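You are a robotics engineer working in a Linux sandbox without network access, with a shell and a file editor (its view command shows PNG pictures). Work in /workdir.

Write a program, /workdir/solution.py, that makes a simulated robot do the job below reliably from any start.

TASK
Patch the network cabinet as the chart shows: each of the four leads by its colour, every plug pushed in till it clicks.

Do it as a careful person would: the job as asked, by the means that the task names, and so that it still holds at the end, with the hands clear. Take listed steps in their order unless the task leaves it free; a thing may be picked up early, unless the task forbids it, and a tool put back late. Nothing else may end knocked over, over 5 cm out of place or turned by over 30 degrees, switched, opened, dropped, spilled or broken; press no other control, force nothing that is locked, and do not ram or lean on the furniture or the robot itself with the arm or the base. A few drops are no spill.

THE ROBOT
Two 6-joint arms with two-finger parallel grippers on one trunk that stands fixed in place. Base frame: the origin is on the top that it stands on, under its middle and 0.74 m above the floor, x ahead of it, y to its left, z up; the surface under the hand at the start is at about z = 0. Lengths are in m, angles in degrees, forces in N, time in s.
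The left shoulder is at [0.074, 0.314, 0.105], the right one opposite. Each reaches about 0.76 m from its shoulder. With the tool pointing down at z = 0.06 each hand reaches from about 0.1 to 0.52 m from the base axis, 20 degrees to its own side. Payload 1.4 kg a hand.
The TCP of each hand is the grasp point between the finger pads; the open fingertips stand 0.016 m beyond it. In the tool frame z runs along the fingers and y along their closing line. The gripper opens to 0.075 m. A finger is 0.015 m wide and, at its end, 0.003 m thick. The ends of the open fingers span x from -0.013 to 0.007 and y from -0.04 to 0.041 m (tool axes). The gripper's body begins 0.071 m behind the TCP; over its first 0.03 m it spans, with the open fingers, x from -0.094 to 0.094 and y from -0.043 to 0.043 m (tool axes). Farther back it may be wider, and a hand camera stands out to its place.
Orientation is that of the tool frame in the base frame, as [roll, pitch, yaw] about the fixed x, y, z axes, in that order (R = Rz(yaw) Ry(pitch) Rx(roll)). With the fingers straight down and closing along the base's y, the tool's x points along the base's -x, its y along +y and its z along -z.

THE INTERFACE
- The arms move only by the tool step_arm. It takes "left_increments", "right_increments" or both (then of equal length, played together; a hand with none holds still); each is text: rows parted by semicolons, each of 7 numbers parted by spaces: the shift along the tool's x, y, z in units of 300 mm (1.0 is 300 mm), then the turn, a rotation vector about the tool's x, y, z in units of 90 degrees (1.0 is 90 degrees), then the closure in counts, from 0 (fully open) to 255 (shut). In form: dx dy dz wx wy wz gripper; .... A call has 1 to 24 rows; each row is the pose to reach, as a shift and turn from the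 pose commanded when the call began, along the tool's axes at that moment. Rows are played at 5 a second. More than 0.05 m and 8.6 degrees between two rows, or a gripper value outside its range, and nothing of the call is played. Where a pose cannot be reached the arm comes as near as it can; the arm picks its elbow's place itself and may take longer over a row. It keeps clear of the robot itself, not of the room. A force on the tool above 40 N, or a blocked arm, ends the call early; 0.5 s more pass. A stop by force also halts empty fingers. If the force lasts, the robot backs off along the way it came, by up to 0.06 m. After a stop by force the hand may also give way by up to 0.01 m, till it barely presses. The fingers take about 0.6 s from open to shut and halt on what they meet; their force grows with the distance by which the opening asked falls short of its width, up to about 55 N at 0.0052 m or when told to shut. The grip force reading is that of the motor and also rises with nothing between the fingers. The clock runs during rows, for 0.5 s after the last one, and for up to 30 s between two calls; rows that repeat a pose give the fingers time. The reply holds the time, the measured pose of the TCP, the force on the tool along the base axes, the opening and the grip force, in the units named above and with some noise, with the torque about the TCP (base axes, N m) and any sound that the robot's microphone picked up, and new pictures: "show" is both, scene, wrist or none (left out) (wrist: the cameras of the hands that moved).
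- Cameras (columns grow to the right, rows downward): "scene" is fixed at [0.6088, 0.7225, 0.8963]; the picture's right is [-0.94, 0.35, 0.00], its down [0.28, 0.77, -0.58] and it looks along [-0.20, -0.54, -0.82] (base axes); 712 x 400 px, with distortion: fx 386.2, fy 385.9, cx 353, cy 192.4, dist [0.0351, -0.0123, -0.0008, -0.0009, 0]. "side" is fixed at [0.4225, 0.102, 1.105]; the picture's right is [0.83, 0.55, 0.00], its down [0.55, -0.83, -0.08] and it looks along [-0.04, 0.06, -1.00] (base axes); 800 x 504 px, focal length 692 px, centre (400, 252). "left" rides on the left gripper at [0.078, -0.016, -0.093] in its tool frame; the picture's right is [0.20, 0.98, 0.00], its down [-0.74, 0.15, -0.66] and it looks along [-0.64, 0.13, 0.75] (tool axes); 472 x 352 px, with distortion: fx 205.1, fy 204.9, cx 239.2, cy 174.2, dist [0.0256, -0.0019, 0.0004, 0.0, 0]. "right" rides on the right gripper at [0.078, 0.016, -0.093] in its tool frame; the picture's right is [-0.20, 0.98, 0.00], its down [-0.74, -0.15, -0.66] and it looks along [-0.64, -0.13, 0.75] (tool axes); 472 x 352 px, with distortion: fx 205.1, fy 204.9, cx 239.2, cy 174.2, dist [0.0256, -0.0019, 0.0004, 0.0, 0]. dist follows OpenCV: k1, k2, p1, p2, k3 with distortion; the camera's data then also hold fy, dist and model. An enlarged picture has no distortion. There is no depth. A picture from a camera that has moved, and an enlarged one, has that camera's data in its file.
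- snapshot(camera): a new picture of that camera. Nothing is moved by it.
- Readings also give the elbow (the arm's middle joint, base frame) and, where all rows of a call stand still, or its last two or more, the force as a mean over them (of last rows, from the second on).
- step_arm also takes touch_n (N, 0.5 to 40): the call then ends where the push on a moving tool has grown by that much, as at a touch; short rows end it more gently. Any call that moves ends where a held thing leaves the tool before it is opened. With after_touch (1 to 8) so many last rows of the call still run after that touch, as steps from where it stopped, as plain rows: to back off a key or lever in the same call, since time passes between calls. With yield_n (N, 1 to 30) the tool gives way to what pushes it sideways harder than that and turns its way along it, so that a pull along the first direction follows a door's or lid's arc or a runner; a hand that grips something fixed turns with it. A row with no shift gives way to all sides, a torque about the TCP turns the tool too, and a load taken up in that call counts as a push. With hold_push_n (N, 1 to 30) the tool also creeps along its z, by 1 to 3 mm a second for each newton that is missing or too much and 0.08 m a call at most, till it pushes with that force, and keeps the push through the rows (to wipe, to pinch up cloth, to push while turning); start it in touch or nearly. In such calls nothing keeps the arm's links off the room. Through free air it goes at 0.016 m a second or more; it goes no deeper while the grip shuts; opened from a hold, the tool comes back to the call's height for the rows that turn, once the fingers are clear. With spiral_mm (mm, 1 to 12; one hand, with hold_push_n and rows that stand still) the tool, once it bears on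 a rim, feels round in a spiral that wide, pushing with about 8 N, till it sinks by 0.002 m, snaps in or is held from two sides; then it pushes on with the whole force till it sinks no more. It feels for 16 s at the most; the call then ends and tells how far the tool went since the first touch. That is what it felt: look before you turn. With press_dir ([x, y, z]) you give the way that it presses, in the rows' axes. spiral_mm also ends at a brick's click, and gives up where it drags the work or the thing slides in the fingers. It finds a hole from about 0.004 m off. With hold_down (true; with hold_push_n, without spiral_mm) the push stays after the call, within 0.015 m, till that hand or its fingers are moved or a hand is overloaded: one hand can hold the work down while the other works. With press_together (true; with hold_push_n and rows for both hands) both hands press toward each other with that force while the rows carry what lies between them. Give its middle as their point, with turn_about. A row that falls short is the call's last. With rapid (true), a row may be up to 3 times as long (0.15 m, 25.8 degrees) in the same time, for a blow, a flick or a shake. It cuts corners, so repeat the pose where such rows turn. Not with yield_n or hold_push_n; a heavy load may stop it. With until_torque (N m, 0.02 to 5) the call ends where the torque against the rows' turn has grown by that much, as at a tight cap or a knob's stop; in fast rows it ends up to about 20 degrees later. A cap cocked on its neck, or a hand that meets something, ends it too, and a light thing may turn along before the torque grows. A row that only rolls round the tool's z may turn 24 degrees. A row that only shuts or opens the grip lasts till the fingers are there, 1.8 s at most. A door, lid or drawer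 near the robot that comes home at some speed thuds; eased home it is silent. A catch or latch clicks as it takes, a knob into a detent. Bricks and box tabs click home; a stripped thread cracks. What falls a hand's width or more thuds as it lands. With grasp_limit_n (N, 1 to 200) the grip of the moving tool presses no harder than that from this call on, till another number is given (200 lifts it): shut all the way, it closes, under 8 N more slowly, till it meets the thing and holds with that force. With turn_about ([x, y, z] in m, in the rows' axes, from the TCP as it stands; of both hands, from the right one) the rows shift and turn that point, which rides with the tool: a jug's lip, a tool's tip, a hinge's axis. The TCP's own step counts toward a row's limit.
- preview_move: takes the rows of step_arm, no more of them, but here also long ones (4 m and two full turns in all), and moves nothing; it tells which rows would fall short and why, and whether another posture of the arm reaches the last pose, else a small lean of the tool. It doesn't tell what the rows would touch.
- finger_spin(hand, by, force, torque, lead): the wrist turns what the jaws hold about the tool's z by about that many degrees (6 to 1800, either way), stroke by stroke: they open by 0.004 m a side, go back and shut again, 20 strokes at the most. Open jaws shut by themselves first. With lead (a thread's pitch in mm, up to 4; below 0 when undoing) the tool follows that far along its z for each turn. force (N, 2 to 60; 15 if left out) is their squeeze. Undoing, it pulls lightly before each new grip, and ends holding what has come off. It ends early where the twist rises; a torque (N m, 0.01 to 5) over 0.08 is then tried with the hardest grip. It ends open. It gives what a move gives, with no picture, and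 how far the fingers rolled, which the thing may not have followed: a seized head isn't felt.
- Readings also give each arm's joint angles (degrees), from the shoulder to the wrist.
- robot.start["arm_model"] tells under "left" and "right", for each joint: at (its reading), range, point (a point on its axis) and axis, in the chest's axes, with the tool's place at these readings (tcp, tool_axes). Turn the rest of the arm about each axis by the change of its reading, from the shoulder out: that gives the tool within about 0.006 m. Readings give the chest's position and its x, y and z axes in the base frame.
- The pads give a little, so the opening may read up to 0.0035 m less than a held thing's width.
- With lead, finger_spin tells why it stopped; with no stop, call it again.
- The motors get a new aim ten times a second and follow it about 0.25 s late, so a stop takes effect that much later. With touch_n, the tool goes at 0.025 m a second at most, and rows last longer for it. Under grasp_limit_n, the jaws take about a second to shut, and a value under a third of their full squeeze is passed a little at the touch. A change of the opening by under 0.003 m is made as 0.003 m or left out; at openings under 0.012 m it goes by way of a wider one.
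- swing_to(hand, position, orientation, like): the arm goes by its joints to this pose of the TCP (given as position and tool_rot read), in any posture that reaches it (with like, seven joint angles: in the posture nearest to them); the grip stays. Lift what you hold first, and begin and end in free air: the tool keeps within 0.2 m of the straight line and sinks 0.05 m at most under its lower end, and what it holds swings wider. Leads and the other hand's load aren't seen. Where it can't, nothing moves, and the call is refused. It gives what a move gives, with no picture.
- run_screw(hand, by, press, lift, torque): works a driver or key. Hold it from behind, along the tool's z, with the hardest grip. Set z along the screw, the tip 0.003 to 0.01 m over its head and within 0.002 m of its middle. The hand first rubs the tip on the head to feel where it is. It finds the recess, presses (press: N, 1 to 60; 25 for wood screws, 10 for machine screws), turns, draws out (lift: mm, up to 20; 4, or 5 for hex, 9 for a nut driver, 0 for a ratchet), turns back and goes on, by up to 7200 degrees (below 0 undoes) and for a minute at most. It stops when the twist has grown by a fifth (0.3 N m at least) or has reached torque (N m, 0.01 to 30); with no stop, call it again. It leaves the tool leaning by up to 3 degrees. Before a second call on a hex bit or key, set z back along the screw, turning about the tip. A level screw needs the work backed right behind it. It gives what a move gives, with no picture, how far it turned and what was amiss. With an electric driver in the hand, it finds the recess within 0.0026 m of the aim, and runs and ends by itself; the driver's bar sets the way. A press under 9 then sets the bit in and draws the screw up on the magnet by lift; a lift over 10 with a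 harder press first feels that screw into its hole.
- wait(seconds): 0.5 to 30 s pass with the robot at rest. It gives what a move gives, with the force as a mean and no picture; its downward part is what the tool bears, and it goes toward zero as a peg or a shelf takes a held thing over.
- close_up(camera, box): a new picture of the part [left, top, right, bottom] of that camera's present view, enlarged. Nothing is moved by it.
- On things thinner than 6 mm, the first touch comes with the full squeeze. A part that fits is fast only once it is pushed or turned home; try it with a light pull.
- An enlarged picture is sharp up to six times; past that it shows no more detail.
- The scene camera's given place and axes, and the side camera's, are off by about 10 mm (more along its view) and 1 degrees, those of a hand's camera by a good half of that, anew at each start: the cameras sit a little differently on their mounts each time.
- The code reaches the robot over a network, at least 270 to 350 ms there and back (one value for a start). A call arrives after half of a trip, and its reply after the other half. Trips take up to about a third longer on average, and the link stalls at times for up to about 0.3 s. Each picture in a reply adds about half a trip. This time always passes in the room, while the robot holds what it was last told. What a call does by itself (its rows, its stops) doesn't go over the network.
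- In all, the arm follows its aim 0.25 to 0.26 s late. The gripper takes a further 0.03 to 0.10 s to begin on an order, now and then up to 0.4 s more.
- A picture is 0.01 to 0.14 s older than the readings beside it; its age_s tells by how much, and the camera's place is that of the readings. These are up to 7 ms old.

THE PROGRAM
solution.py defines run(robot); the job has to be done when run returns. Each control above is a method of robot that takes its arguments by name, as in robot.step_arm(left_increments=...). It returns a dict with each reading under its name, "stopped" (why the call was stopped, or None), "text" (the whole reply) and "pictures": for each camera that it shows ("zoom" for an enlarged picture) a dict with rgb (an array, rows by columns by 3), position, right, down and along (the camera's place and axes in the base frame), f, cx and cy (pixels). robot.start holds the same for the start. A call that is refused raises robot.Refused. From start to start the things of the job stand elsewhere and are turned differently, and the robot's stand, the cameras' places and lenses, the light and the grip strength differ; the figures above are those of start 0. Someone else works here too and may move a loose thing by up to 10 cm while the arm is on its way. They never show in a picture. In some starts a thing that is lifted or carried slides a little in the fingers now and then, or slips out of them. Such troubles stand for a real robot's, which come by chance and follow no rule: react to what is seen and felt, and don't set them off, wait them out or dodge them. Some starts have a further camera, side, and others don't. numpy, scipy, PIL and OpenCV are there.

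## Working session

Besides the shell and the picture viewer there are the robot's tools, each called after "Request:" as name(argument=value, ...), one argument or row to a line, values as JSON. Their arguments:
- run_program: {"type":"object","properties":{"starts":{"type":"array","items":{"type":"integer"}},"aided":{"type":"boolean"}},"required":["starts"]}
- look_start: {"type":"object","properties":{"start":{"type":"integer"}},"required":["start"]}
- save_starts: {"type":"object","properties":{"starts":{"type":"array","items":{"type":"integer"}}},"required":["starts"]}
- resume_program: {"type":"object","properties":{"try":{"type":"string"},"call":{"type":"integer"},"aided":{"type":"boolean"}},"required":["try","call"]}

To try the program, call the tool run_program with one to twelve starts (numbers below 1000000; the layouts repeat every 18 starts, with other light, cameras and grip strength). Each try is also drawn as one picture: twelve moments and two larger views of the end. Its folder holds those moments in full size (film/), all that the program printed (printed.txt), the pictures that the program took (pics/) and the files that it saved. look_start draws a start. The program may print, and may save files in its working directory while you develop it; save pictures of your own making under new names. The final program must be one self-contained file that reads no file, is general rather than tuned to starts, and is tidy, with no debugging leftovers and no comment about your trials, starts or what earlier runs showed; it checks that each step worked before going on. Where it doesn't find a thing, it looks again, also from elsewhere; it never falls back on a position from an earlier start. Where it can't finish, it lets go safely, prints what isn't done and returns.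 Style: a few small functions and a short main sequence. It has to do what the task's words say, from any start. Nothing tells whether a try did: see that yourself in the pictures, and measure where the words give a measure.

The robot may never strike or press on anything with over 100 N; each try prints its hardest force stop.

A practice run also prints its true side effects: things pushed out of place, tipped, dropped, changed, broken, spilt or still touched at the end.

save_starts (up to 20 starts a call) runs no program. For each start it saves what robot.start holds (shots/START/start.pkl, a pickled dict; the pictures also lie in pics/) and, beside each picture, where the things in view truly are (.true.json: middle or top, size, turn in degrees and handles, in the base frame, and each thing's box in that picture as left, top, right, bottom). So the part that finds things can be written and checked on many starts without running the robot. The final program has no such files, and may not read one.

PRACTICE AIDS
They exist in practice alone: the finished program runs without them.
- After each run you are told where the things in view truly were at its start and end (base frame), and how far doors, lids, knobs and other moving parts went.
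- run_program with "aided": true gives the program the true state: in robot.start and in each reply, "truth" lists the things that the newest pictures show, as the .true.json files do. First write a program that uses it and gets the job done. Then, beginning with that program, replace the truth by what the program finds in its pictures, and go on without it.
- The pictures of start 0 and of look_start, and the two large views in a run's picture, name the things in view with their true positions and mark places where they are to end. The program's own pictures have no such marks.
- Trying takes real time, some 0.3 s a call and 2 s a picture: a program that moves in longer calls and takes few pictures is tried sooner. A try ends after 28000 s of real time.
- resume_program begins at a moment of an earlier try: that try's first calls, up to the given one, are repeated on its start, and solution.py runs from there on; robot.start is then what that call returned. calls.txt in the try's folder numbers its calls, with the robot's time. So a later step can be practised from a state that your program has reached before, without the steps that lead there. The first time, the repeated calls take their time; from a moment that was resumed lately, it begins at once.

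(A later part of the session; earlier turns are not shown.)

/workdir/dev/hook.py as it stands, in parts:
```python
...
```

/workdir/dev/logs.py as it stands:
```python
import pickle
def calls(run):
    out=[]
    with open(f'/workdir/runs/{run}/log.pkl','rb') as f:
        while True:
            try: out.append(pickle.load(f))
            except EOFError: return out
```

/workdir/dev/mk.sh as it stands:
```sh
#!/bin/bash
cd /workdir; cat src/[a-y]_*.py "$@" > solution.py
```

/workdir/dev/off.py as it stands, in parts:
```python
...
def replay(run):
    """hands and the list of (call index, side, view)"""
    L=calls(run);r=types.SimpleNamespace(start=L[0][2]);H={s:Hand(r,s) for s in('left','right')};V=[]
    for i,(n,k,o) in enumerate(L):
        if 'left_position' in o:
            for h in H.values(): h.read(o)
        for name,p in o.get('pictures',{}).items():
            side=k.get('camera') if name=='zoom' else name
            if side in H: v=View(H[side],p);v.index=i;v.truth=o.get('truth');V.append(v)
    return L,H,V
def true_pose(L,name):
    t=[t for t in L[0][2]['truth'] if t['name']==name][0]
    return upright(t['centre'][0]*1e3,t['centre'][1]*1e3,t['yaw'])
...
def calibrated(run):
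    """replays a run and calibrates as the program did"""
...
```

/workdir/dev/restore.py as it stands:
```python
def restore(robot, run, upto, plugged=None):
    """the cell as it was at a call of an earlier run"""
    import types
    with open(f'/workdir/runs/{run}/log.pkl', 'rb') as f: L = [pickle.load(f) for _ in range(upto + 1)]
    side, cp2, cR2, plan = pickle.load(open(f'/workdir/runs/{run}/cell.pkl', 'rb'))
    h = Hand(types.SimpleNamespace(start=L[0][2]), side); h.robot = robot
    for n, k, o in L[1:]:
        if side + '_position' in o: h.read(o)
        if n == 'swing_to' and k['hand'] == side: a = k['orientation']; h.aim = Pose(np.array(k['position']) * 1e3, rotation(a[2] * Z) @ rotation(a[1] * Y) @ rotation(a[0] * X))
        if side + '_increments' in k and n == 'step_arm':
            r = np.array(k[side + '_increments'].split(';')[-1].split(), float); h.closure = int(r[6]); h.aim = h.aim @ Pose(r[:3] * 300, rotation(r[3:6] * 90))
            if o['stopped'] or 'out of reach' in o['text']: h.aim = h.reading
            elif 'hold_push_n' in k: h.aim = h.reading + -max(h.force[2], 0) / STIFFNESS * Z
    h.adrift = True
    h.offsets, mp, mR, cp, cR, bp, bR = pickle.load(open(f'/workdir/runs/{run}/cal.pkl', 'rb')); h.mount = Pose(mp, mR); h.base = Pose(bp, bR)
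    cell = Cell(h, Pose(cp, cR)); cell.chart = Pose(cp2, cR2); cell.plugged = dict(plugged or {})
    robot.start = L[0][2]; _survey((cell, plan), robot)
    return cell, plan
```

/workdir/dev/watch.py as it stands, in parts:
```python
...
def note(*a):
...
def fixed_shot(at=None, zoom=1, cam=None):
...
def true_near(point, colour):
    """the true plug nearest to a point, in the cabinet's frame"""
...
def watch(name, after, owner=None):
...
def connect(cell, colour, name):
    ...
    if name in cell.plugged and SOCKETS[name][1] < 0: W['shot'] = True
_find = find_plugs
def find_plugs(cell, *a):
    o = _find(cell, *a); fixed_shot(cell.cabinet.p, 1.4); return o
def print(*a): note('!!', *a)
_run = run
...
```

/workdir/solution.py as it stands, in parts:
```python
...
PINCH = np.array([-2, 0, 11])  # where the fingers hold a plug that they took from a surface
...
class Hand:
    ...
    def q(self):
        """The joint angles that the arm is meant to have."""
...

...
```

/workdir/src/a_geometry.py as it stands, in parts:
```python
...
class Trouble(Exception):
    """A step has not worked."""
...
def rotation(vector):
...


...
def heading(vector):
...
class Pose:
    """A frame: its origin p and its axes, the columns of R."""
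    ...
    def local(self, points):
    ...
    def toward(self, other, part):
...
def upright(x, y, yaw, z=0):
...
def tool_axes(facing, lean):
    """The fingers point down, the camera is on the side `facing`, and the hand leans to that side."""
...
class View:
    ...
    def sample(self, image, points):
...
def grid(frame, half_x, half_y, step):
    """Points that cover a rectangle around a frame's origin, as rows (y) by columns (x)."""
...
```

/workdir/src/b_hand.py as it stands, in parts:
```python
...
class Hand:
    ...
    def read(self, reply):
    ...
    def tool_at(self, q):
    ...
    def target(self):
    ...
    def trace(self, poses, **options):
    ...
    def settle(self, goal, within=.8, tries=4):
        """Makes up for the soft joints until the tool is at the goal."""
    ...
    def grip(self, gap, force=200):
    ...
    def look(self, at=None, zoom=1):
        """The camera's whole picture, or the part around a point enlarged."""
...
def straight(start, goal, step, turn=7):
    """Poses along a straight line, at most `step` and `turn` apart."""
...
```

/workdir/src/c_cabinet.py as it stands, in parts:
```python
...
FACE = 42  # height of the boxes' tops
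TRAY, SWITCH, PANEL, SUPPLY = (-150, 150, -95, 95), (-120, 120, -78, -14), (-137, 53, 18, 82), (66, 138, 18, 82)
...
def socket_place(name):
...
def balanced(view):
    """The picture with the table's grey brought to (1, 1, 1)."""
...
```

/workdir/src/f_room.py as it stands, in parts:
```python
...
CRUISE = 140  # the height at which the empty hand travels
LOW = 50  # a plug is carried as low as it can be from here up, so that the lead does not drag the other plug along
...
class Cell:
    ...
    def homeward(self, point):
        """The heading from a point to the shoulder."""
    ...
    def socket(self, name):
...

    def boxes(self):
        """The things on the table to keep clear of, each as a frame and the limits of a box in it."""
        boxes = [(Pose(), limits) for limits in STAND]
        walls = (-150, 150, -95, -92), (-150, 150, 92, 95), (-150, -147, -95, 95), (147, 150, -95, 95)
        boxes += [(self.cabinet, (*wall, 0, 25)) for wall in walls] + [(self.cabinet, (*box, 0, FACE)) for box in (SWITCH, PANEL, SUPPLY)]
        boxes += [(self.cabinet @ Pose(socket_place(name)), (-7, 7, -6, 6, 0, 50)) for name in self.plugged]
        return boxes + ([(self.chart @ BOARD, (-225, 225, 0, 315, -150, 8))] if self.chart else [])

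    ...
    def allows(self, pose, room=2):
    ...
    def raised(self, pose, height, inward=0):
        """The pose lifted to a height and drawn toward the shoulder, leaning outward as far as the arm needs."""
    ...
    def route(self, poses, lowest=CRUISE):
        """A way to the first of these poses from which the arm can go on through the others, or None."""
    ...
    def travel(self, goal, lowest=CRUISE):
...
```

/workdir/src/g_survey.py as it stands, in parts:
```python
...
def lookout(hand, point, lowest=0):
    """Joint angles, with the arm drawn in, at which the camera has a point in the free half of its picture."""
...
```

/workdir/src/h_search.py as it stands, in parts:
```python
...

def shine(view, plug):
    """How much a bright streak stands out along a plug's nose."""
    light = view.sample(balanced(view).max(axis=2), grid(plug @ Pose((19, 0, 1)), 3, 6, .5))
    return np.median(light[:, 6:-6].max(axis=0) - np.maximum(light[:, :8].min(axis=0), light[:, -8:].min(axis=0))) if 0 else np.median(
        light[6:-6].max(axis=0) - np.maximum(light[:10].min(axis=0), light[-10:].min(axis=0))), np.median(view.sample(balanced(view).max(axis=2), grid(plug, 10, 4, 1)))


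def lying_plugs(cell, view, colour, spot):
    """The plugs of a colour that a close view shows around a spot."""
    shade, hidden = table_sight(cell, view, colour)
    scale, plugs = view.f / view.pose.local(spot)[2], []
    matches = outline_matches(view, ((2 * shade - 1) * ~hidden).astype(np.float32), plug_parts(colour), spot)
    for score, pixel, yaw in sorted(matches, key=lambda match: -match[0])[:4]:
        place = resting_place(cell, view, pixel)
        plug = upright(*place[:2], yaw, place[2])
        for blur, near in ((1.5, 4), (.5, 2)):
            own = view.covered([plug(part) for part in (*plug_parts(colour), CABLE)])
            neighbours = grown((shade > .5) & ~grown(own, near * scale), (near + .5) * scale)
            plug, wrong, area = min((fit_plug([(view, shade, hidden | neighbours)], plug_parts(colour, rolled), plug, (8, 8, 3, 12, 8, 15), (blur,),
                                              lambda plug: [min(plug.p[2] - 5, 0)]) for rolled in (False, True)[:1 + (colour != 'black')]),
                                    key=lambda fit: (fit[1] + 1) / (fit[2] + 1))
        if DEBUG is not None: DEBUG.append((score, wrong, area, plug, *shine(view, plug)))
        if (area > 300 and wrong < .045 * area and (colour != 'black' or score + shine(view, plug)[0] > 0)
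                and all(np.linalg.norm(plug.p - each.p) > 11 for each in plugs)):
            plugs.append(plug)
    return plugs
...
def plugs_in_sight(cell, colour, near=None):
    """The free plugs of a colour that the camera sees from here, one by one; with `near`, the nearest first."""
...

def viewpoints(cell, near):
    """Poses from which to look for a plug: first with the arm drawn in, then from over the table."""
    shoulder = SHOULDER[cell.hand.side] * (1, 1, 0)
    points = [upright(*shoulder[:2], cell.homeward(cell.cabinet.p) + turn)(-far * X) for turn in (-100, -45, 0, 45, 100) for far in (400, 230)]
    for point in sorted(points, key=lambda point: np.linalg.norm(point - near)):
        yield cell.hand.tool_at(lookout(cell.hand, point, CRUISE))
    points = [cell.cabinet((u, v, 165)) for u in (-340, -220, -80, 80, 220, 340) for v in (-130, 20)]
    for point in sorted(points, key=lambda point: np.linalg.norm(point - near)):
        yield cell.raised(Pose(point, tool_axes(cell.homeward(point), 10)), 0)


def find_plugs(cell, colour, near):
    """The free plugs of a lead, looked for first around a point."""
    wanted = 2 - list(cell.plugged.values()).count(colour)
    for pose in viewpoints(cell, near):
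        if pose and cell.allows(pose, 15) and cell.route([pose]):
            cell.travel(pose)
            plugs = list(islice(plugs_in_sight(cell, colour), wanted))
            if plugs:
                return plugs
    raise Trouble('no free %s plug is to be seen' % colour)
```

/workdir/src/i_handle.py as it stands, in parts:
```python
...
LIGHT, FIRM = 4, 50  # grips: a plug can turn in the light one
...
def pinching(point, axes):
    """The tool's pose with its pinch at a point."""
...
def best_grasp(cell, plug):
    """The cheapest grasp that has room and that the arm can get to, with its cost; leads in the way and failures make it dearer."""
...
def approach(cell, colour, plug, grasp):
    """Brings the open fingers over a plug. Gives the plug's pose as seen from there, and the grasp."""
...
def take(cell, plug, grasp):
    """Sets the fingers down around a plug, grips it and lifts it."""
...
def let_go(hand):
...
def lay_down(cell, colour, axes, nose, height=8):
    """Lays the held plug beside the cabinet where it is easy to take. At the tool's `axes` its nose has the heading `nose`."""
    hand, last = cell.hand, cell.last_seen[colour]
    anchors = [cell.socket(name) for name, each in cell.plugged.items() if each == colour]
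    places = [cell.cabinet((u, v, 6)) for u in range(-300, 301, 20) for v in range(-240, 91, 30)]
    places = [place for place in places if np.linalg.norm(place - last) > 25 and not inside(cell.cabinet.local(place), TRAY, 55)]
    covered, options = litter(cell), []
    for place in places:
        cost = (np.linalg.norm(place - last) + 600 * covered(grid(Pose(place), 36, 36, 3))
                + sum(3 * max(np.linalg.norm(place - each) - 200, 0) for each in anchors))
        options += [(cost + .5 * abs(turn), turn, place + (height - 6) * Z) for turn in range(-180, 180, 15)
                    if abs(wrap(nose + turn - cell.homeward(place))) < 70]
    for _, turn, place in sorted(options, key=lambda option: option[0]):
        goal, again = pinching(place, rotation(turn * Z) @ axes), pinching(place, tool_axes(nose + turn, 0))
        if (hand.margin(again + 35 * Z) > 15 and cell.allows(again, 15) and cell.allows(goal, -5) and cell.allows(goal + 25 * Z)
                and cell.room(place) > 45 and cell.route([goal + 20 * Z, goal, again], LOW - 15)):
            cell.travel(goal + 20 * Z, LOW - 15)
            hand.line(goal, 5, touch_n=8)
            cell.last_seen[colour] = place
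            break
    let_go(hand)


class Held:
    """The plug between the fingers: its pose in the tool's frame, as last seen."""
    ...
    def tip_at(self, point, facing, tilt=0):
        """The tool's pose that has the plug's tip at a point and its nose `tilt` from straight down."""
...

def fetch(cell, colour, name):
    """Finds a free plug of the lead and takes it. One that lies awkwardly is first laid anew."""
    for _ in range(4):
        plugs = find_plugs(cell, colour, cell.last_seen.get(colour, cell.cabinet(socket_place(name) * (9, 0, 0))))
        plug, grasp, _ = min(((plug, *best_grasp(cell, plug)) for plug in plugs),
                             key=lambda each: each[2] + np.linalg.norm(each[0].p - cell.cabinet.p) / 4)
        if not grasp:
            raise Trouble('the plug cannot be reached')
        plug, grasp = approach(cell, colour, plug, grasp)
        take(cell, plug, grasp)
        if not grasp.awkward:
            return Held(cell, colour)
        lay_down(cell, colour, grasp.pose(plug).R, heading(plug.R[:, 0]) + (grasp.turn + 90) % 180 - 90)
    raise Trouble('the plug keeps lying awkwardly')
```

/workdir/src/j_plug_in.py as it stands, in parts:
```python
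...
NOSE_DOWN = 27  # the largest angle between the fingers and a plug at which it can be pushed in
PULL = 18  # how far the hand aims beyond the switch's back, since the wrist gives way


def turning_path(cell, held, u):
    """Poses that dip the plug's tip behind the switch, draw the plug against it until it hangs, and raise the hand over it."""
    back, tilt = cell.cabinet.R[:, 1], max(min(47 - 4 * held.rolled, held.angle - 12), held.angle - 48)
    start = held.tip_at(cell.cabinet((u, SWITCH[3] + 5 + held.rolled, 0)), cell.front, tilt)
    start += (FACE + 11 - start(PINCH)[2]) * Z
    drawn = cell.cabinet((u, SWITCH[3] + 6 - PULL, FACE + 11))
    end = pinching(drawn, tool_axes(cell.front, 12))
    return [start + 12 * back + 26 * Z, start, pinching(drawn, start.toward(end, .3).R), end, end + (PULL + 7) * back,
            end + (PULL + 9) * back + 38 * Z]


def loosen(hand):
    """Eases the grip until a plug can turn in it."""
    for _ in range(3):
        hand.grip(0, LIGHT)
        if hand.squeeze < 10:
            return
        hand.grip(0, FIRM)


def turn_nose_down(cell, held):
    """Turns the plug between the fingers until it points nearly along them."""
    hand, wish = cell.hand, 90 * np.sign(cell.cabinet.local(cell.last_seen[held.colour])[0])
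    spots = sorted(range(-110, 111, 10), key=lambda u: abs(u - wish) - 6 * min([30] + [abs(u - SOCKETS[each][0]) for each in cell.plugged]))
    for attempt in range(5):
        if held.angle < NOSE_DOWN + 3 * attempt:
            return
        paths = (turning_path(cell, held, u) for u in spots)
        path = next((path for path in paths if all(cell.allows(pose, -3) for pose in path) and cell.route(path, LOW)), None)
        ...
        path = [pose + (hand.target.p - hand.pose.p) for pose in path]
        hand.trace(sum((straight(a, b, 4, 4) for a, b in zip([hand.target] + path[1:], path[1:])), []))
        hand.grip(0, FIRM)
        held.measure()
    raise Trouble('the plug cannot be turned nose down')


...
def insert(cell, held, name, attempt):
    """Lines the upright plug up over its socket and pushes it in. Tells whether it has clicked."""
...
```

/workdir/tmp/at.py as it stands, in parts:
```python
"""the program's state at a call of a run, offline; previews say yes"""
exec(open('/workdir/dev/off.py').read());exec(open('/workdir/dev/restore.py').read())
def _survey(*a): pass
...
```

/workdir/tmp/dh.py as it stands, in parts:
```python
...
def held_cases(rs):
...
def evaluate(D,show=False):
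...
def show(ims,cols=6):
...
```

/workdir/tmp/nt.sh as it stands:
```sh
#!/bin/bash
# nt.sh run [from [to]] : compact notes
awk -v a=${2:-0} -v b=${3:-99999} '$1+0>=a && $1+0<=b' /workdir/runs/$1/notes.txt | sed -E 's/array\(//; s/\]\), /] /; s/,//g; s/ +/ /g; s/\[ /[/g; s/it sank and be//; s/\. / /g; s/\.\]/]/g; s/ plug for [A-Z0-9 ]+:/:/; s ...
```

```bash
cd /workdir && python3 - <<'E'
p='src/h_search.py';s=open(p).read()
a=s.index("def shine(");b=s.index("def lying_plugs(")
s=s[:a]+'''def shine(view, plug):
    """How much a bright streak stands out along a plug's nose, up to .5."""
    light = view.sample(balanced(view).max(axis=2), grid(plug @ Pose((19, 0, 1)), 3, 6, .5))
    return min(np.median(light[6:-6].max(axis=0) - np.maximum(light[:10].min(axis=0), light[-10:].min(axis=0))), .5)


'''+s[b:]
s=s.replace("*shine(view, plug)))","shine(view, plug), 0))").replace("score + shine(view, plug)[0] > 0)","score + .4 * shine(view, plug) > .68)")
a=s.index("def find_plugs(");s=s[:a].rstrip()+'\n'
s=s.replace('''def viewpoints(cell, near):
    """Poses from which to look for a plug: first with the arm drawn in, then from over the table."""''','''def viewpoints(cell, near):
    """Poses from which to look for a plug near a point: with the arm drawn in, and from over the table."""''')
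a=s.index("    points = [upright(*shoulder[:2]")
s=s[:a]+'''    far = [upright(*shoulder[:2], cell.homeward(cell.cabinet.p) + turn)(-out * X) for turn in (-100, -45, 0, 45, 100) for out in (400, 230)]
    close = [cell.cabinet((u, v, 165)) for u in (-340, -220, -80, 80, 220, 340) for v in (-130, 20)]
    poses = [(np.linalg.norm(point - near), cell.hand.tool_at(lookout(cell.hand, point, CRUISE))) for point in far]
    poses += [(np.linalg.norm(point - near), cell.raised(Pose(point, tool_axes(cell.homeward(point), 10)), 0)) for point in close]
    return (pose for _, pose in sorted(poses, key=lambda each: each[0]) if pose and cell.allows(pose, 15) and cell.route([pose]))
'''
open(p,'w').write(s)

p='src/i_handle.py';s=open(p).read()
a=s.index("def fetch(")
s=s[:a]+'''def choose_plug(cell, colour, name):
    """Looks for the free plugs of a lead until it sees one that can be taken; gives it and the grasp."""
    near = cell.last_seen.get(colour, cell.cabinet(socket_place(name) * (9, 0, 0)))
    anchors = cell.sockets_with(colour)
    for anchor in anchors:
        near = anchor + (near - anchor) * min(1, 190 / np.linalg.norm(near - anchor))
    for pose in viewpoints(cell, near):
        cell.travel(pose)
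        choices = [(plug, *best_grasp(cell, plug)) for plug in islice(plugs_in_sight(cell, colour), 2 - len(anchors))]
        choices = sorted((each for each in choices if each[1]), key=lambda each: each[2] + np.linalg.norm(each[0].p - cell.cabinet.p) / 4)
        if choices:
            return choices[0][:2]
    raise Trouble('no free plug is to be seen that can be taken')


def fetch(cell, colour, name):
    """Finds a free plug of the lead and takes it. One that lies awkwardly is first laid anew."""
    for _ in range(4):
        plug, grasp = approach(cell, colour, *choose_plug(cell, colour, name))
        take(cell, plug, grasp)
        if not grasp.awkward:
            return Held(cell, colour)
        lay_down(cell, colour, grasp.pose(plug).R, heading(plug.R[:, 0]) + (grasp.turn + 90) % 180 - 90)
    raise Trouble('the plug keeps lying awkwardly')
'''
s=s.replace("    anchors = [cell.socket(name) for name, each in cell.plugged.items() if each == colour]\n","")
s=s.replace("for each in anchors))\n        options","for each in cell.sockets_with(colour)))\n        options")
open(p,'w').write(s)
p='src/f_room.py';s=open(p).read()
s=s.replace("    def boxes(self):","""    def sockets_with(self, colour):
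        return [self.socket(name) for name, each in self.plugged.items() if each == colour]

    def boxes(self):""")
open(p,'w').write(s)

p='src/j_plug_in.py';s=open(p).read()
a=s.index("def turning_path(");b=s.index("def loosen(")
s=s[:a]+'''def turning_path(cell, held, u, lean):
    """Poses that dip the plug's tip behind the switch, draw the plug against it until it hangs, and raise the hand over it."""
    back, tilt = cell.cabinet.R[:, 1], max(min(40, held.angle - 12), held.angle - lean)
    start = held.tip_at(cell.cabinet((u, SWITCH[3] + 5 + held.rolled, FACE - 13)), cell.front, tilt)
    start += (np.clip(start(PINCH)[2], FACE + 7, FACE + 11) - start(PINCH)[2]) * Z
    drawn = cell.cabinet((u, SWITCH[3] + 6 - PULL, FACE + 11))
    early = (.65 * start(PINCH) + .35 * drawn) * (1, 1, 0) + drawn[2] * Z
    end = pinching(drawn, tool_axes(cell.front, 12))
    return [start + 10 * back + 30 * Z, start, pinching(early, start.toward(end, .1).R), pinching(drawn, start.toward(end, .3).R), end,
            end + (PULL + 7) * back, end + (PULL + 9) * back + 38 * Z]


'''+s[b:]
s=s.replace("paths = (turning_path(cell, held, u) for u in spots)","paths = (turning_path(cell, held, u, lean) for lean in (50, 43, 36) for u in spots)")
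open(p,'w').write(s)
p='dev/watch.py';s=open(p).read()
a=s.index("_find = find_plugs");b=s.index("def print(")
s=s[:a]+"watch('choose_plug', lambda o, cell, *a: fixed_shot(cell.cabinet.p, 1.4))\n"+s[b:]
open(p,'w').write(s)
E
cat > dev/x8.py <<'E'
def _run(robot):
    cell, plan = restore(robot, '029_start0', 82); h = cell.hand; cell.last_seen['black'] = cell.cabinet((326, 49, 4)); cell.view = h.look()
    held = Held(cell, 'black'); turn_nose_down(cell, held)
    if insert(cell, held, 'DC OUT', 0):
        cell.plugged['DC OUT'] = 'black'; let_go(h); connect(cell, 'black', 'POWER')
E
dev/mk.sh dev/hook.py dev/watch.py dev/restore.py dev/x8.py
```

```text
(no output)
```

Request:
resume_program(
  try="029_start0",
  call=82,
  aided=true,
)

```text
start 0: the program ran to its end; ended at 145 s after 27 calls; force stops 0; side effects: net black lead a is still touched; picture: runs/031_start0/film.png
truly, at the start (base frame, m): yellow lead middle [0.531, 0.318, 0.003]; yellow plug middle [0.501, 0.425, 0.006], turned -153.0 degrees; yellow plug middle [0.462, 0.405, 0.006], turned -153.0 degrees; green lead middle [0.632, 0.413, 0.003]; green plug middle [0.574, 0.507, 0.006], turned -137.0 degrees; green plug middle [0.542, 0.476, 0.006], turned -137.0 degrees; red lead middle [0.192, 0.008, 0.003]; red plug middle [0.133, 0.101, 0.006], turned -136.0 degrees; red plug middle [0.101, 0.07, 0.006], turned -136.0 degrees; black lead middle [0.257, -0.179, 0.003]; black plug middle [0.167, -0.119, 0.006], turned -112.0 degrees; black plug middle [0.15, -0.16, 0.006], turned -112.0 degrees; patch chart middle [0.591, -0.086, 0.133], turned -137.0 degrees; network cabinet middle [0.381, 0.13, 0.021], turned -139.0 degrees
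truly, at the end (base frame, m): yellow lead middle [0.531, 0.318, 0.003]; yellow plug middle [0.501, 0.425, 0.006], turned -153.0 degrees; yellow plug middle [0.462, 0.405, 0.006], turned -153.0 degrees; green lead middle [0.632, 0.413, 0.003]; green plug middle [0.574, 0.507, 0.006], turned -137.0 degrees; green plug middle [0.542, 0.476, 0.006], turned -137.0 degrees; red lead middle [0.192, 0.008, 0.003]; red plug middle [0.133, 0.101, 0.006], turned -136.0 degrees; red plug middle [0.101, 0.07, 0.006], turned -136.0 degrees; black lead middle [0.309, -0.084, 0.056]; black plug middle [0.242, -0.015, 0.072], turned -140.0 degrees; black plug middle [0.208, -0.132, 0.006], turned -61.0 degrees; network cabinet middle [0.381, 0.13, 0.021], turned -139.0 degrees; patch chart middle [0.591, -0.086, 0.133], turned -137.0 degrees
```

```bash
cd /workdir && tmp/nt.sh 031_start0
```

```text
0 survey left 
2 held [2.6 0.2 11.1] 82 | -0+90 err [1 1 -1]
15 held [2.4 0.4 11.1] 72 | 12+71 err [-0 3 -2]
27 held [-6.1 1.9 29.6] -9 | 12+25 err [-2 8 -16]
27 CRASH ~~~~^^^^^^^^^^
 File "solution.py" line 1493 in _run
 if insertcell held 'DC OUT' 0:
 ~~~~~~^^^^^^^^^^^^^^^^^^^^^^^^^
 File "solution.py" line 1335 in insert
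 raise Trouble'the socket is out of reach'
<run_path>.Trouble: the socket is out of reach
```

```bash
cd /workdir && cp runs/029_start0/{cal,cell}.pkl runs/031_start0/ && cat > tmp/t37.py <<'E'
exec(open('/workdir/tmp/dh.py').read())
D=list(held_cases(sys.argv[1:]));R,ims=evaluate(D);show(ims)
E
python3 - <<'E'
p='/workdir/dev/off.py';s=open(p).read()
s=s.replace("    t=[t for t in L[0][2]['truth'] if t['name']==name][0]","    t=[t for n,k,o in L for t in o.get('truth') or [] if t['name']==name][0]")
s=s.replace("    L=calls(run);r=types","    L=calls(run)\n    if 'left' not in L[0][2].get('pictures',{}):\n        import os;L[0]=calls(open(f'/workdir/runs/{run}/parent').read().strip())[0]\n    r=types")
open(p,'w').write(s)
p='/workdir/dev/restore.py';s=open(p).read()
s=s.replace("    import types\n","    import types\n    if hasattr(robot, 'r'): open('parent', 'w').write(run)\n")
open(p,'w').write(s)
E
echo 029_start0 > runs/031_start0/parent; python3 tmp/t37.py 031_start0
```

```text
black -20 42 1 angle,ray,across,axis mean [ 4.9 15.5 -5.2  1.5] sd [0. 0. 0. 0.] max 5.0
black 70 140 1 angle,ray,across,axis mean [-10.6   3.7   2.    1.9] sd [0. 0. 0. 0.] max 11.0
none 0 of 2
```

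View /workdir/tmp/m.png

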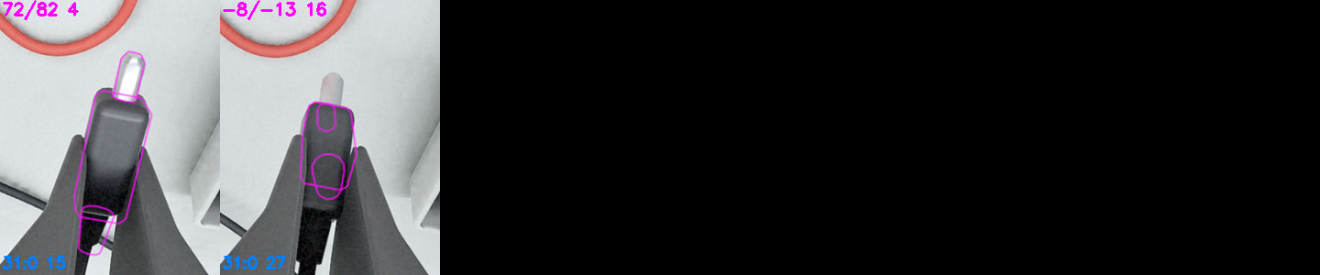

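```bash
cd /workdir && cat > dev/x8.py <<'E'
def state(t):
    c = W['cell']; h = c.hand; h.look(h.pose((0, 0, 18)), 3.2); p = h.pose(PINCH); q = true_near(p, 'black')
    note(t, 'cmd', c.cabinet.local(h.target(PINCH))[1:].round(), 'is', c.cabinet.local(p)[1:].round(), 'lean %.0f' % np.degrees(np.arcsin(h.pose.R[:, 2] @ c.cabinet.R[:, 1])), 'true', q[0][1:], q[1], 'F', (h.force @ c.cabinet.R)[1:].round(), h.gap)
def _run(robot):
    cell, plan = restore(robot, '029_start0', 82); h = cell.hand; cell.last_seen['black'] = cell.cabinet((326, 49, 4)); cell.view = h.look()
    held = Held(cell, 'black')
    for angle in (held.angle, None):
        path = turning_path(cell, held, 90, 50)
        cell.travel(path[0], LOW); h.settle(path[0], 1.5); state('over')
        loosen(h)
        path = [pose + (h.target.p - h.pose.p) for pose in path]
        for goal in (path[1], path[1].toward(path[2], .5), path[2], path[2].toward(path[3], .5), *path[3:]):
            h.trace(straight(h.target, goal, 4, 4)); state('step')
        h.grip(0, FIRM); state('firm'); q = true_near(h.pose.p, 'black'); held.angle = 12 + q[1]; held.tip = PADS + 32 * (rotation(held.angle * Y) @ Z)
E
dev/mk.sh dev/hook.py dev/watch.py dev/restore.py dev/x8.py
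```

```text
(no output)
```

Request:
resume_program(
  try="029_start0",
  call=82,
  aided=true,
)

```text
start 0: the program ran to its end; ended at 159 s after 50 calls; force stops 0; side effects: net black lead a is still touched; picture: runs/032_start0/film.png
truly, at the start (base frame, m): yellow lead middle [0.531, 0.318, 0.003]; yellow plug middle [0.501, 0.425, 0.006], turned -153.0 degrees; yellow plug middle [0.462, 0.405, 0.006], turned -153.0 degrees; green lead middle [0.632, 0.413, 0.003]; green plug middle [0.574, 0.507, 0.006], turned -137.0 degrees; green plug middle [0.542, 0.476, 0.006], turned -137.0 degrees; red lead middle [0.192, 0.008, 0.003]; red plug middle [0.133, 0.101, 0.006], turned -136.0 degrees; red plug middle [0.101, 0.07, 0.006], turned -136.0 degrees; black lead middle [0.257, -0.179, 0.003]; black plug middle [0.167, -0.119, 0.006], turned -112.0 degrees; black plug middle [0.15, -0.16, 0.006], turned -112.0 degrees; patch chart middle [0.591, -0.086, 0.133], turned -137.0 degrees; network cabinet middle [0.381, 0.13, 0.021], turned -139.0 degrees
truly, at the end (base frame, m): yellow lead middle [0.531, 0.318, 0.003]; yellow plug middle [0.501, 0.425, 0.006], turned -153.0 degrees; yellow plug middle [0.462, 0.405, 0.006], turned -153.0 degrees; green lead middle [0.632, 0.413, 0.003]; green plug middle [0.574, 0.507, 0.006], turned -137.0 degrees; green plug middle [0.542, 0.476, 0.006], turned -137.0 degrees; red lead middle [0.192, 0.008, 0.003]; red plug middle [0.133, 0.101, 0.006], turned -136.0 degrees; red plug middle [0.101, 0.07, 0.006], turned -136.0 degrees; black lead middle [0.328, -0.03, 0.052]; black plug middle [0.314, 0.069, 0.088], turned -139.0 degrees; black plug middle [0.216, -0.126, 0.006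], turned -28.0 degrees; network cabinet middle [0.381, 0.13, 0.021], turned -139.0 degrees; patch chart middle [0.591, -0.086, 0.133], turned -137.0 degrees
```

```bash
cd /workdir && tmp/nt.sh 032_start0
```

```text
0 survey left 
2 held [2.6 0.2 11.1] 82 | -0+90 err [1 1 -1]
7 over cmd [22 81] is [20 80] lean 42 true [12 78] 49 F [-1 -1] 11.2
10 step cmd [11 51] is [12 55] lean 42 true [4 53] 48 F [-1 1] 11.9
12 step cmd [5 52] is [12 58] lean 42 true [3 56] 47 F [-1 -3] 11.9
14 step cmd [-1 53] is [10 61] lean 42 true [2 59] 44 F [4 -1] 11.9
16 step cmd [-13 53] is [-5 60] lean 38 true [-11 59] 49 F [4 1] 11.9
18 step cmd [-24 53] is [-20 57] lean 34 true [-28 57] 55 F [2 0] 11.9
20 step cmd [-24 53] is [-24 55] lean 12 true [-33 57] 77 F [-2 -2] 11.9
22 step cmd [1 53] is [1 56] lean 12 true [-7 58] 77 F [-4 -2] 11.9
24 step cmd [3 91] is [3 92] lean 12 true [-5 93] 77 F [2 -1] 11.9
26 firm cmd [3 91] is [3 93] lean 12 true [-5 95] 77 F [-1 0] 11.2
31 over cmd [23 78] is [22 80] lean 49 true [15 77] 40 F [-1 1] 11.2
34 step cmd [13 49] is [12 50] lean 49 true [4 48] 40 F [-3 0] 11.9
36 step cmd [6 51] is [9 54] lean 48 true [2 52] 40 F [3 -1] 11.9
38 step cmd [-0 53] is [7 59] lean 47 true [1 57] 36 F [-0 -2] 11.9
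40 step cmd [-13 53] is [-2 62] lean 45 true [-4 60] 20 F [-0 -0] 11.9
42 step cmd [-25 53] is [-11 62] lean 42 true [-11 60] 2 F [3 -1] 11.9
44 step cmd [-25 53] is [-10 57] lean 16 true [-6 55] 14 F [-1 4] 11.9
46 step cmd [-0 53] is [0 55] lean 12 true [0 52] 22 F [-3 -0] 11.9
48 step cmd [2 91] is [2 91] lean 12 true [2 88] 22 F [-1 -2] 11.9
50 firm cmd [2 91] is [2 91] lean 12 true [2 88] 22 F [-0 -1] 11.2
```

```bash
cd /workdir && python3 - <<'E'
p='src/j_plug_in.py';s=open(p).read()
a=s.index("PULL = 18");b=s.index("def loosen(")
s=s[:a]+'''

def turning_path(cell, held, u, lean, final=12):
    """Poses that dip the plug's tip behind the switch and draw it against the switch until the fingers are there too, and two
    that raise the hand again. They lie well beyond where the hand gets, since the wrist gives way."""
    def behind(distance, height, axes):
        return pinching(cell.cabinet((u, SWITCH[3] + distance, FACE + height)), axes)

    tilt = max(min(40, held.angle - 12), held.angle - lean)
    dipped = held.tip_at(cell.cabinet((u, SWITCH[3] + 5 + held.rolled, FACE - 13)), cell.front, tilt)
    _, distance, height = cell.cabinet.local(dipped(PINCH)) - (0, SWITCH[3], FACE)
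    leaning, end = dipped.R, tool_axes(cell.front, final)
    return [behind(distance + 10, 38, leaning), behind(distance, min(max(height, 7), 11), leaning), behind(distance - 14, -2, leaning),
            behind(-12, -4, dipped.toward(Pose(R=end), .2).R), behind(-14, -3, end), behind(13, 2, end), behind(14, 48, end)]


'''+s[b:]
s=s.replace("""        hand.trace(sum((straight(a, b, 4, 4) for a, b in zip([hand.target] + path[1:], path[1:])), []))
        hand.grip(0, FIRM)
""","""        hand.trace(sum((straight(a, b, 4, 4) for a, b in zip([hand.target] + path[1:], path[1:5])), []))
        hand.grip(0, FIRM)
        hand.trace(straight(hand.target, path[5], 8) + straight(path[5], path[6], 12))
""")
open(p,'w').write(s)
E
cat > dev/x8.py <<'E'
def state(t, z=2):
    c = W['cell']; h = c.hand; h.look(h.pose((0, 0, 18)), z); p = h.pose(PINCH); q = true_near(p, 'black')
    note(t, 'cmd', c.cabinet.local(h.target(PINCH))[1:].round(), 'is', c.cabinet.local(p)[1:].round(), 'lean %.0f' % np.degrees(np.arcsin(h.pose.R[:, 2] @ c.cabinet.R[:, 1])), 'true', q[0][1:], q[1], 'F', (h.force @ c.cabinet.R)[1:].round(), h.gap)
    return q
def _run(robot):
    cell, plan = restore(robot, '029_start0', 82); h = cell.hand; cell.last_seen['black'] = cell.cabinet((326, 49, 4)); cell.view = h.look()
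    held = Held(cell, 'black')
    for final in (45, 28, 12):
        path = turning_path(cell, held, 90, 50, final)
        cell.travel(path[0], LOW); h.settle(path[0], 1.5)
        loosen(h)
        path = [pose + (h.target.p - h.pose.p) for pose in path]
        for i, goal in enumerate(path[1:]):
            h.trace(straight(h.target, goal, 4, 4))
            if i == 3: h.grip(0, FIRM)
            if final == 45 and i < 3 or i == 3: state('step')
        cell.travel(pinching(cell.cabinet((200, 20, 75)), tool_axes(cell.front, 12)), LOW); q = state('out', 3.2)
        held.angle = 12 + q[1]; held.tip = h.pose.local(cell.cabinet(q[0])) * (1, 0, 1) + 24 * (rotation(held.angle * Y) @ Z); note(held.tip)
    W['held'] = held
    if insert(cell, held, 'DC OUT', 0):
        cell.plugged['DC OUT'] = 'black'; let_go(h); fixed_shot(cell.cabinet.p, 1.4); connect(cell, 'black', 'POWER')
E
dev/mk.sh dev/hook.py dev/watch.py dev/restore.py dev/x8.py
```

```text
(no output)
```

Request:
resume_program(
  try="029_start0",
  call=82,
  aided=true,
)

```text
start 0: the program ran to its end; ended at 205 s after 66 calls; force stops 0; side effects: net black lead a is still touched; net black lead is still touched; picture: runs/033_start0/film.png
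truly, at the start (base frame, m): yellow lead middle [0.531, 0.318, 0.003]; yellow plug middle [0.501, 0.425, 0.006], turned -153.0 degrees; yellow plug middle [0.462, 0.405, 0.006], turned -153.0 degrees; green lead middle [0.632, 0.413, 0.003]; green plug middle [0.574, 0.507, 0.006], turned -137.0 degrees; green plug middle [0.542, 0.476, 0.006], turned -137.0 degrees; red lead middle [0.192, 0.008, 0.003]; red plug middle [0.133, 0.101, 0.006], turned -136.0 degrees; red plug middle [0.101, 0.07, 0.006], turned -136.0 degrees; black lead middle [0.257, -0.179, 0.003]; black plug middle [0.167, -0.119, 0.006], turned -112.0 degrees; black plug middle [0.15, -0.16, 0.006], turned -112.0 degrees; patch chart middle [0.591, -0.086, 0.133], turned -137.0 degrees; network cabinet middle [0.381, 0.13, 0.021], turned -139.0 degrees
truly, at the end (base frame, m): yellow lead middle [0.531, 0.318, 0.003]; yellow plug middle [0.501, 0.425, 0.006], turned -153.0 degrees; yellow plug middle [0.462, 0.405, 0.006], turned -153.0 degrees; green lead middle [0.632, 0.413, 0.003]; green plug middle [0.574, 0.507, 0.006], turned -137.0 degrees; green plug middle [0.542, 0.476, 0.006], turned -137.0 degrees; red lead middle [0.192, 0.008, 0.003]; red plug middle [0.133, 0.101, 0.006], turned -136.0 degrees; red plug middle [0.101, 0.07, 0.006], turned -136.0 degrees; black lead middle [0.338, -0.061, 0.058]; black plug middle [0.351, 0.022, 0.085], turned -139.0 degrees; black plug middle [0.203, -0.117, 0.006], turned 18.0 degrees; network cabinet middle [0.381, 0.13, 0.021], turned -139.0 degrees; patch chart middle [0.591, -0.086, 0.133], turned -137.0 degrees
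```

```bash
cd /workdir && tmp/nt.sh 033_start0
```

```text
0 survey left 
2 held [2.6 0.2 11.1] 82 | -0+90 err [1 1 -1]
9 step cmd [11 50] is [12 55] lean 42 true [5 53] 48 F [0 2] 11.9
11 step cmd [-3 40] is [10 52] lean 45 true [3 50] 45 F [5 1] 11.9
13 step cmd [-25 38] is [-6 53] lean 47 true [-6 51] 7 F [6 1] 11.9
16 step cmd [-27 39] is [-13 52] lean 49 true [-9 51] 8 F [6 2] 11.2
21 out cmd [20 78] is [21 78] lean 12 true [20 74] 29 F [-4 -2] 11.2
21 [15.5 0 33.1]
30 step cmd [-28 39] is [-11 47] lean 32 true [-7 45] 2 F [3 0] 11.2
35 out cmd [20 75] is [20 75] lean 12 true [20 71] 22 F [-4 -2] 11.2
35 [11.9 0 35 ]
45 step cmd [-27 38] is [-7 43] lean 17 true [-3 40] 17 F [6 -0] 11.2
50 out cmd [20 77] is [18 77] lean 12 true [18 73] 22 F [-4 -2] 11.2
50 [12.2 0 34.9]
56 felt -4.0
65 press [-0.7 -1.9 -0.2] [-3.9 7.8 6.6] 
```

```bash
cd /workdir && sed -i 's/for final in (45, 28, 12):/for final in (-4,):/; s/if final == 45 and i < 3 or i == 3/if i in (2, 3)/' dev/x8.py && dev/mk.sh dev/hook.py dev/watch.py dev/restore.py dev/x8.py
```

```text
(no output)
```

Request:
resume_program(
  try="029_start0",
  call=82,
  aided=true,
)

```text
start 0: the program ran to its end; ended at 164 s after 34 calls; force stops 0; side effects: net black lead a is still touched; net black lead is still touched; picture: runs/034_start0/film.png
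truly, at the start (base frame, m): yellow lead middle [0.531, 0.318, 0.003]; yellow plug middle [0.501, 0.425, 0.006], turned -153.0 degrees; yellow plug middle [0.462, 0.405, 0.006], turned -153.0 degrees; green lead middle [0.632, 0.413, 0.003]; green plug middle [0.574, 0.507, 0.006], turned -137.0 degrees; green plug middle [0.542, 0.476, 0.006], turned -137.0 degrees; red lead middle [0.192, 0.008, 0.003]; red plug middle [0.133, 0.101, 0.006], turned -136.0 degrees; red plug middle [0.101, 0.07, 0.006], turned -136.0 degrees; black lead middle [0.257, -0.179, 0.003]; black plug middle [0.167, -0.119, 0.006], turned -112.0 degrees; black plug middle [0.15, -0.16, 0.006], turned -112.0 degrees; patch chart middle [0.591, -0.086, 0.133], turned -137.0 degrees; network cabinet middle [0.381, 0.13, 0.021], turned -139.0 degrees
truly, at the end (base frame, m): yellow lead middle [0.531, 0.318, 0.003]; yellow plug middle [0.501, 0.425, 0.006], turned -153.0 degrees; yellow plug middle [0.462, 0.405, 0.006], turned -153.0 degrees; green lead middle [0.632, 0.413, 0.003]; green plug middle [0.574, 0.507, 0.006], turned -137.0 degrees; green plug middle [0.542, 0.476, 0.006], turned -137.0 degrees; red lead middle [0.192, 0.008, 0.003]; red plug middle [0.133, 0.101, 0.006], turned -136.0 degrees; red plug middle [0.101, 0.07, 0.006], turned -136.0 degrees; black lead middle [0.347, -0.064, 0.062]; black plug middle [0.345, 0.02, 0.084], turned -140.0 degrees; black plug middle [0.222, -0.13, 0.007], turned 23.0 degrees; network cabinet middle [0.381, 0.13, 0.021], turned -139.0 degrees; patch chart middle [0.591, -0.086, 0.133], turned -137.0 degrees
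```

```bash
cd /workdir && tmp/nt.sh 034_start0
```

```text
0 survey left 
2 held [2.6 0.2 11.1] 82 | -0+90 err [1 1 -1]
11 step cmd [-24 38] is [-5 50] lean 37 true [-6 47] 10 F [1 1] 11.9
14 step cmd [-26 39] is [-7 39] lean 1 true [-3 35] 24 F [-1 0] 11.2
19 out cmd [20 77] is [19 77] lean 12 true [21 73] 14 F [5 1] 11.2
19 [7.5 0 37.3]
25 felt -2.8
33 press [-1 0.8 -0.4] [1.3 7.1 4.1] 
```

```bash
cd /workdir && cp runs/029_start0/{cal,cell}.pkl runs/034_start0/ && cp runs/029_start0/{cal,cell}.pkl runs/033_start0/ && python3 - <<'E'
exec(open('/workdir/dev/off.py').read())
L,h,V,cab,T=calibrated('034_start0')
for i in range(20,len(L)):
    n,k,o=L[i]
    if 'left_position' in o:
        h.read(o);print(i,n[:5],*[f'{a[:5]}={b}' for a,b in k.items() if 'incr' not in a and a not in('press_dir','like','position','orientation','hand')],cab.local(h.pose((7.5,0,37.3))),'lean %.0f'%np.degrees(np.arcsin((cab.R.T@h.pose.R[:,2])[1])),(h.force@cab.R).round(),[l[:230] for l in o['text'].split('\n') if not l.startswith(('left_','right_','time','chest'))])
    else: print(i,n,[(cab.local(np.array(t['centre'])*1e3).round(),t['tilt']) for t in o.get('truth') or [] if t['name']=='black plug'][:1])
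E
python3 tmp/pv.py 034_start0 3 470 19 24 29
```

```text
20 preview_move [(array([211.,  17.,  73.]), 14)]
21 preview_move [(array([211.,  17.,  73.]), 14)]
22 step_ [100.6  55.5  56.8] lean 26 [-1.  2.  1.] ["left joints allow a turn about the tool's z of: [120.0, -120.0]"]
23 step_ [99.  55.1 39.5] lean 26 [ 1. -1. 12.] ["left joints allow a turn about the tool's z of: [120.0, -120.0]"]
24 snapshot [(array([110.,  52.,  66.]), 1)]
25 step_ [98.9 57.9 50.2] lean 26 [ 1. -4. -1.] ["left joints allow a turn about the tool's z of: [120.0, -120.0]"]
26 step_ [100.6  48.1  51.3] lean 26 [-1.  3. -0.] ["left joints allow a turn about the tool's z of: [110.0, -130.0]"]
27 snapshot [(array([111.,  44.,  76.]), 0)]
28 step_ [100.   44.7  44.8] lean 26 [1. 2. 0.] ["left joints allow a turn about the tool's z of: [110.0, -130.0]"]
29 step_ [99.5 45.7 44.6] lean 26 [ 1. -3. -1.] ["left joints allow a turn about the tool's z of: [110.0, -130.0]"]
30 step_ [98.7 47.6 45. ] lean 26 [0. 2. 0.] ["left joints allow a turn about the tool's z of: [110.0, -130.0]"]
31 step_ touch=5 [98.3 48.1 40.5] lean 27 [0. 1. 1.] ["left joints allow a turn about the tool's z of: [110.0, -130.0]", "stopped in row 4 (left hand): the force on the tool changed by as much as was asked; the commanded pose now lies on the row's line, as far along as the tool got"]
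32 step_ hold_=28 spira=5 [101.3  49.4  39.9] lean 25 [-1. -1.  9.] ["left joints allow a turn about the tool's z of: [110.0, -120.0]", 'the left tool went since the first touch: [0.0006, -0.0023, 0.0004]']
33 step_ [100.7  54.4  44.9] lean 26 [ 0. -2. -2.] ["left joints allow a turn about the tool's z of: [110.0, -120.0]"]
34 step_ [100.   59.4  59.2] lean 27 [-0. -2. -1.] ["left joints allow a turn about the tool's z of: [110.0, -120.0]"]
```

View /workdir/tmp/m.png

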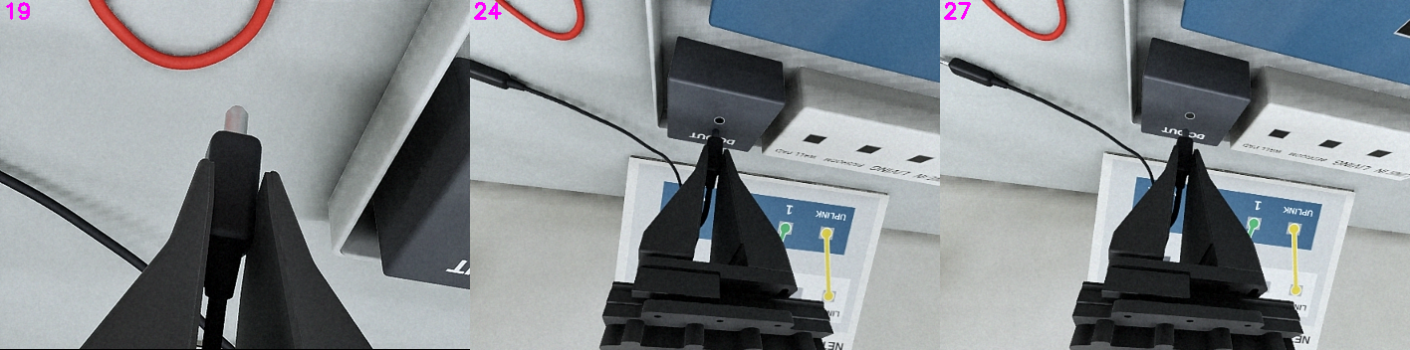

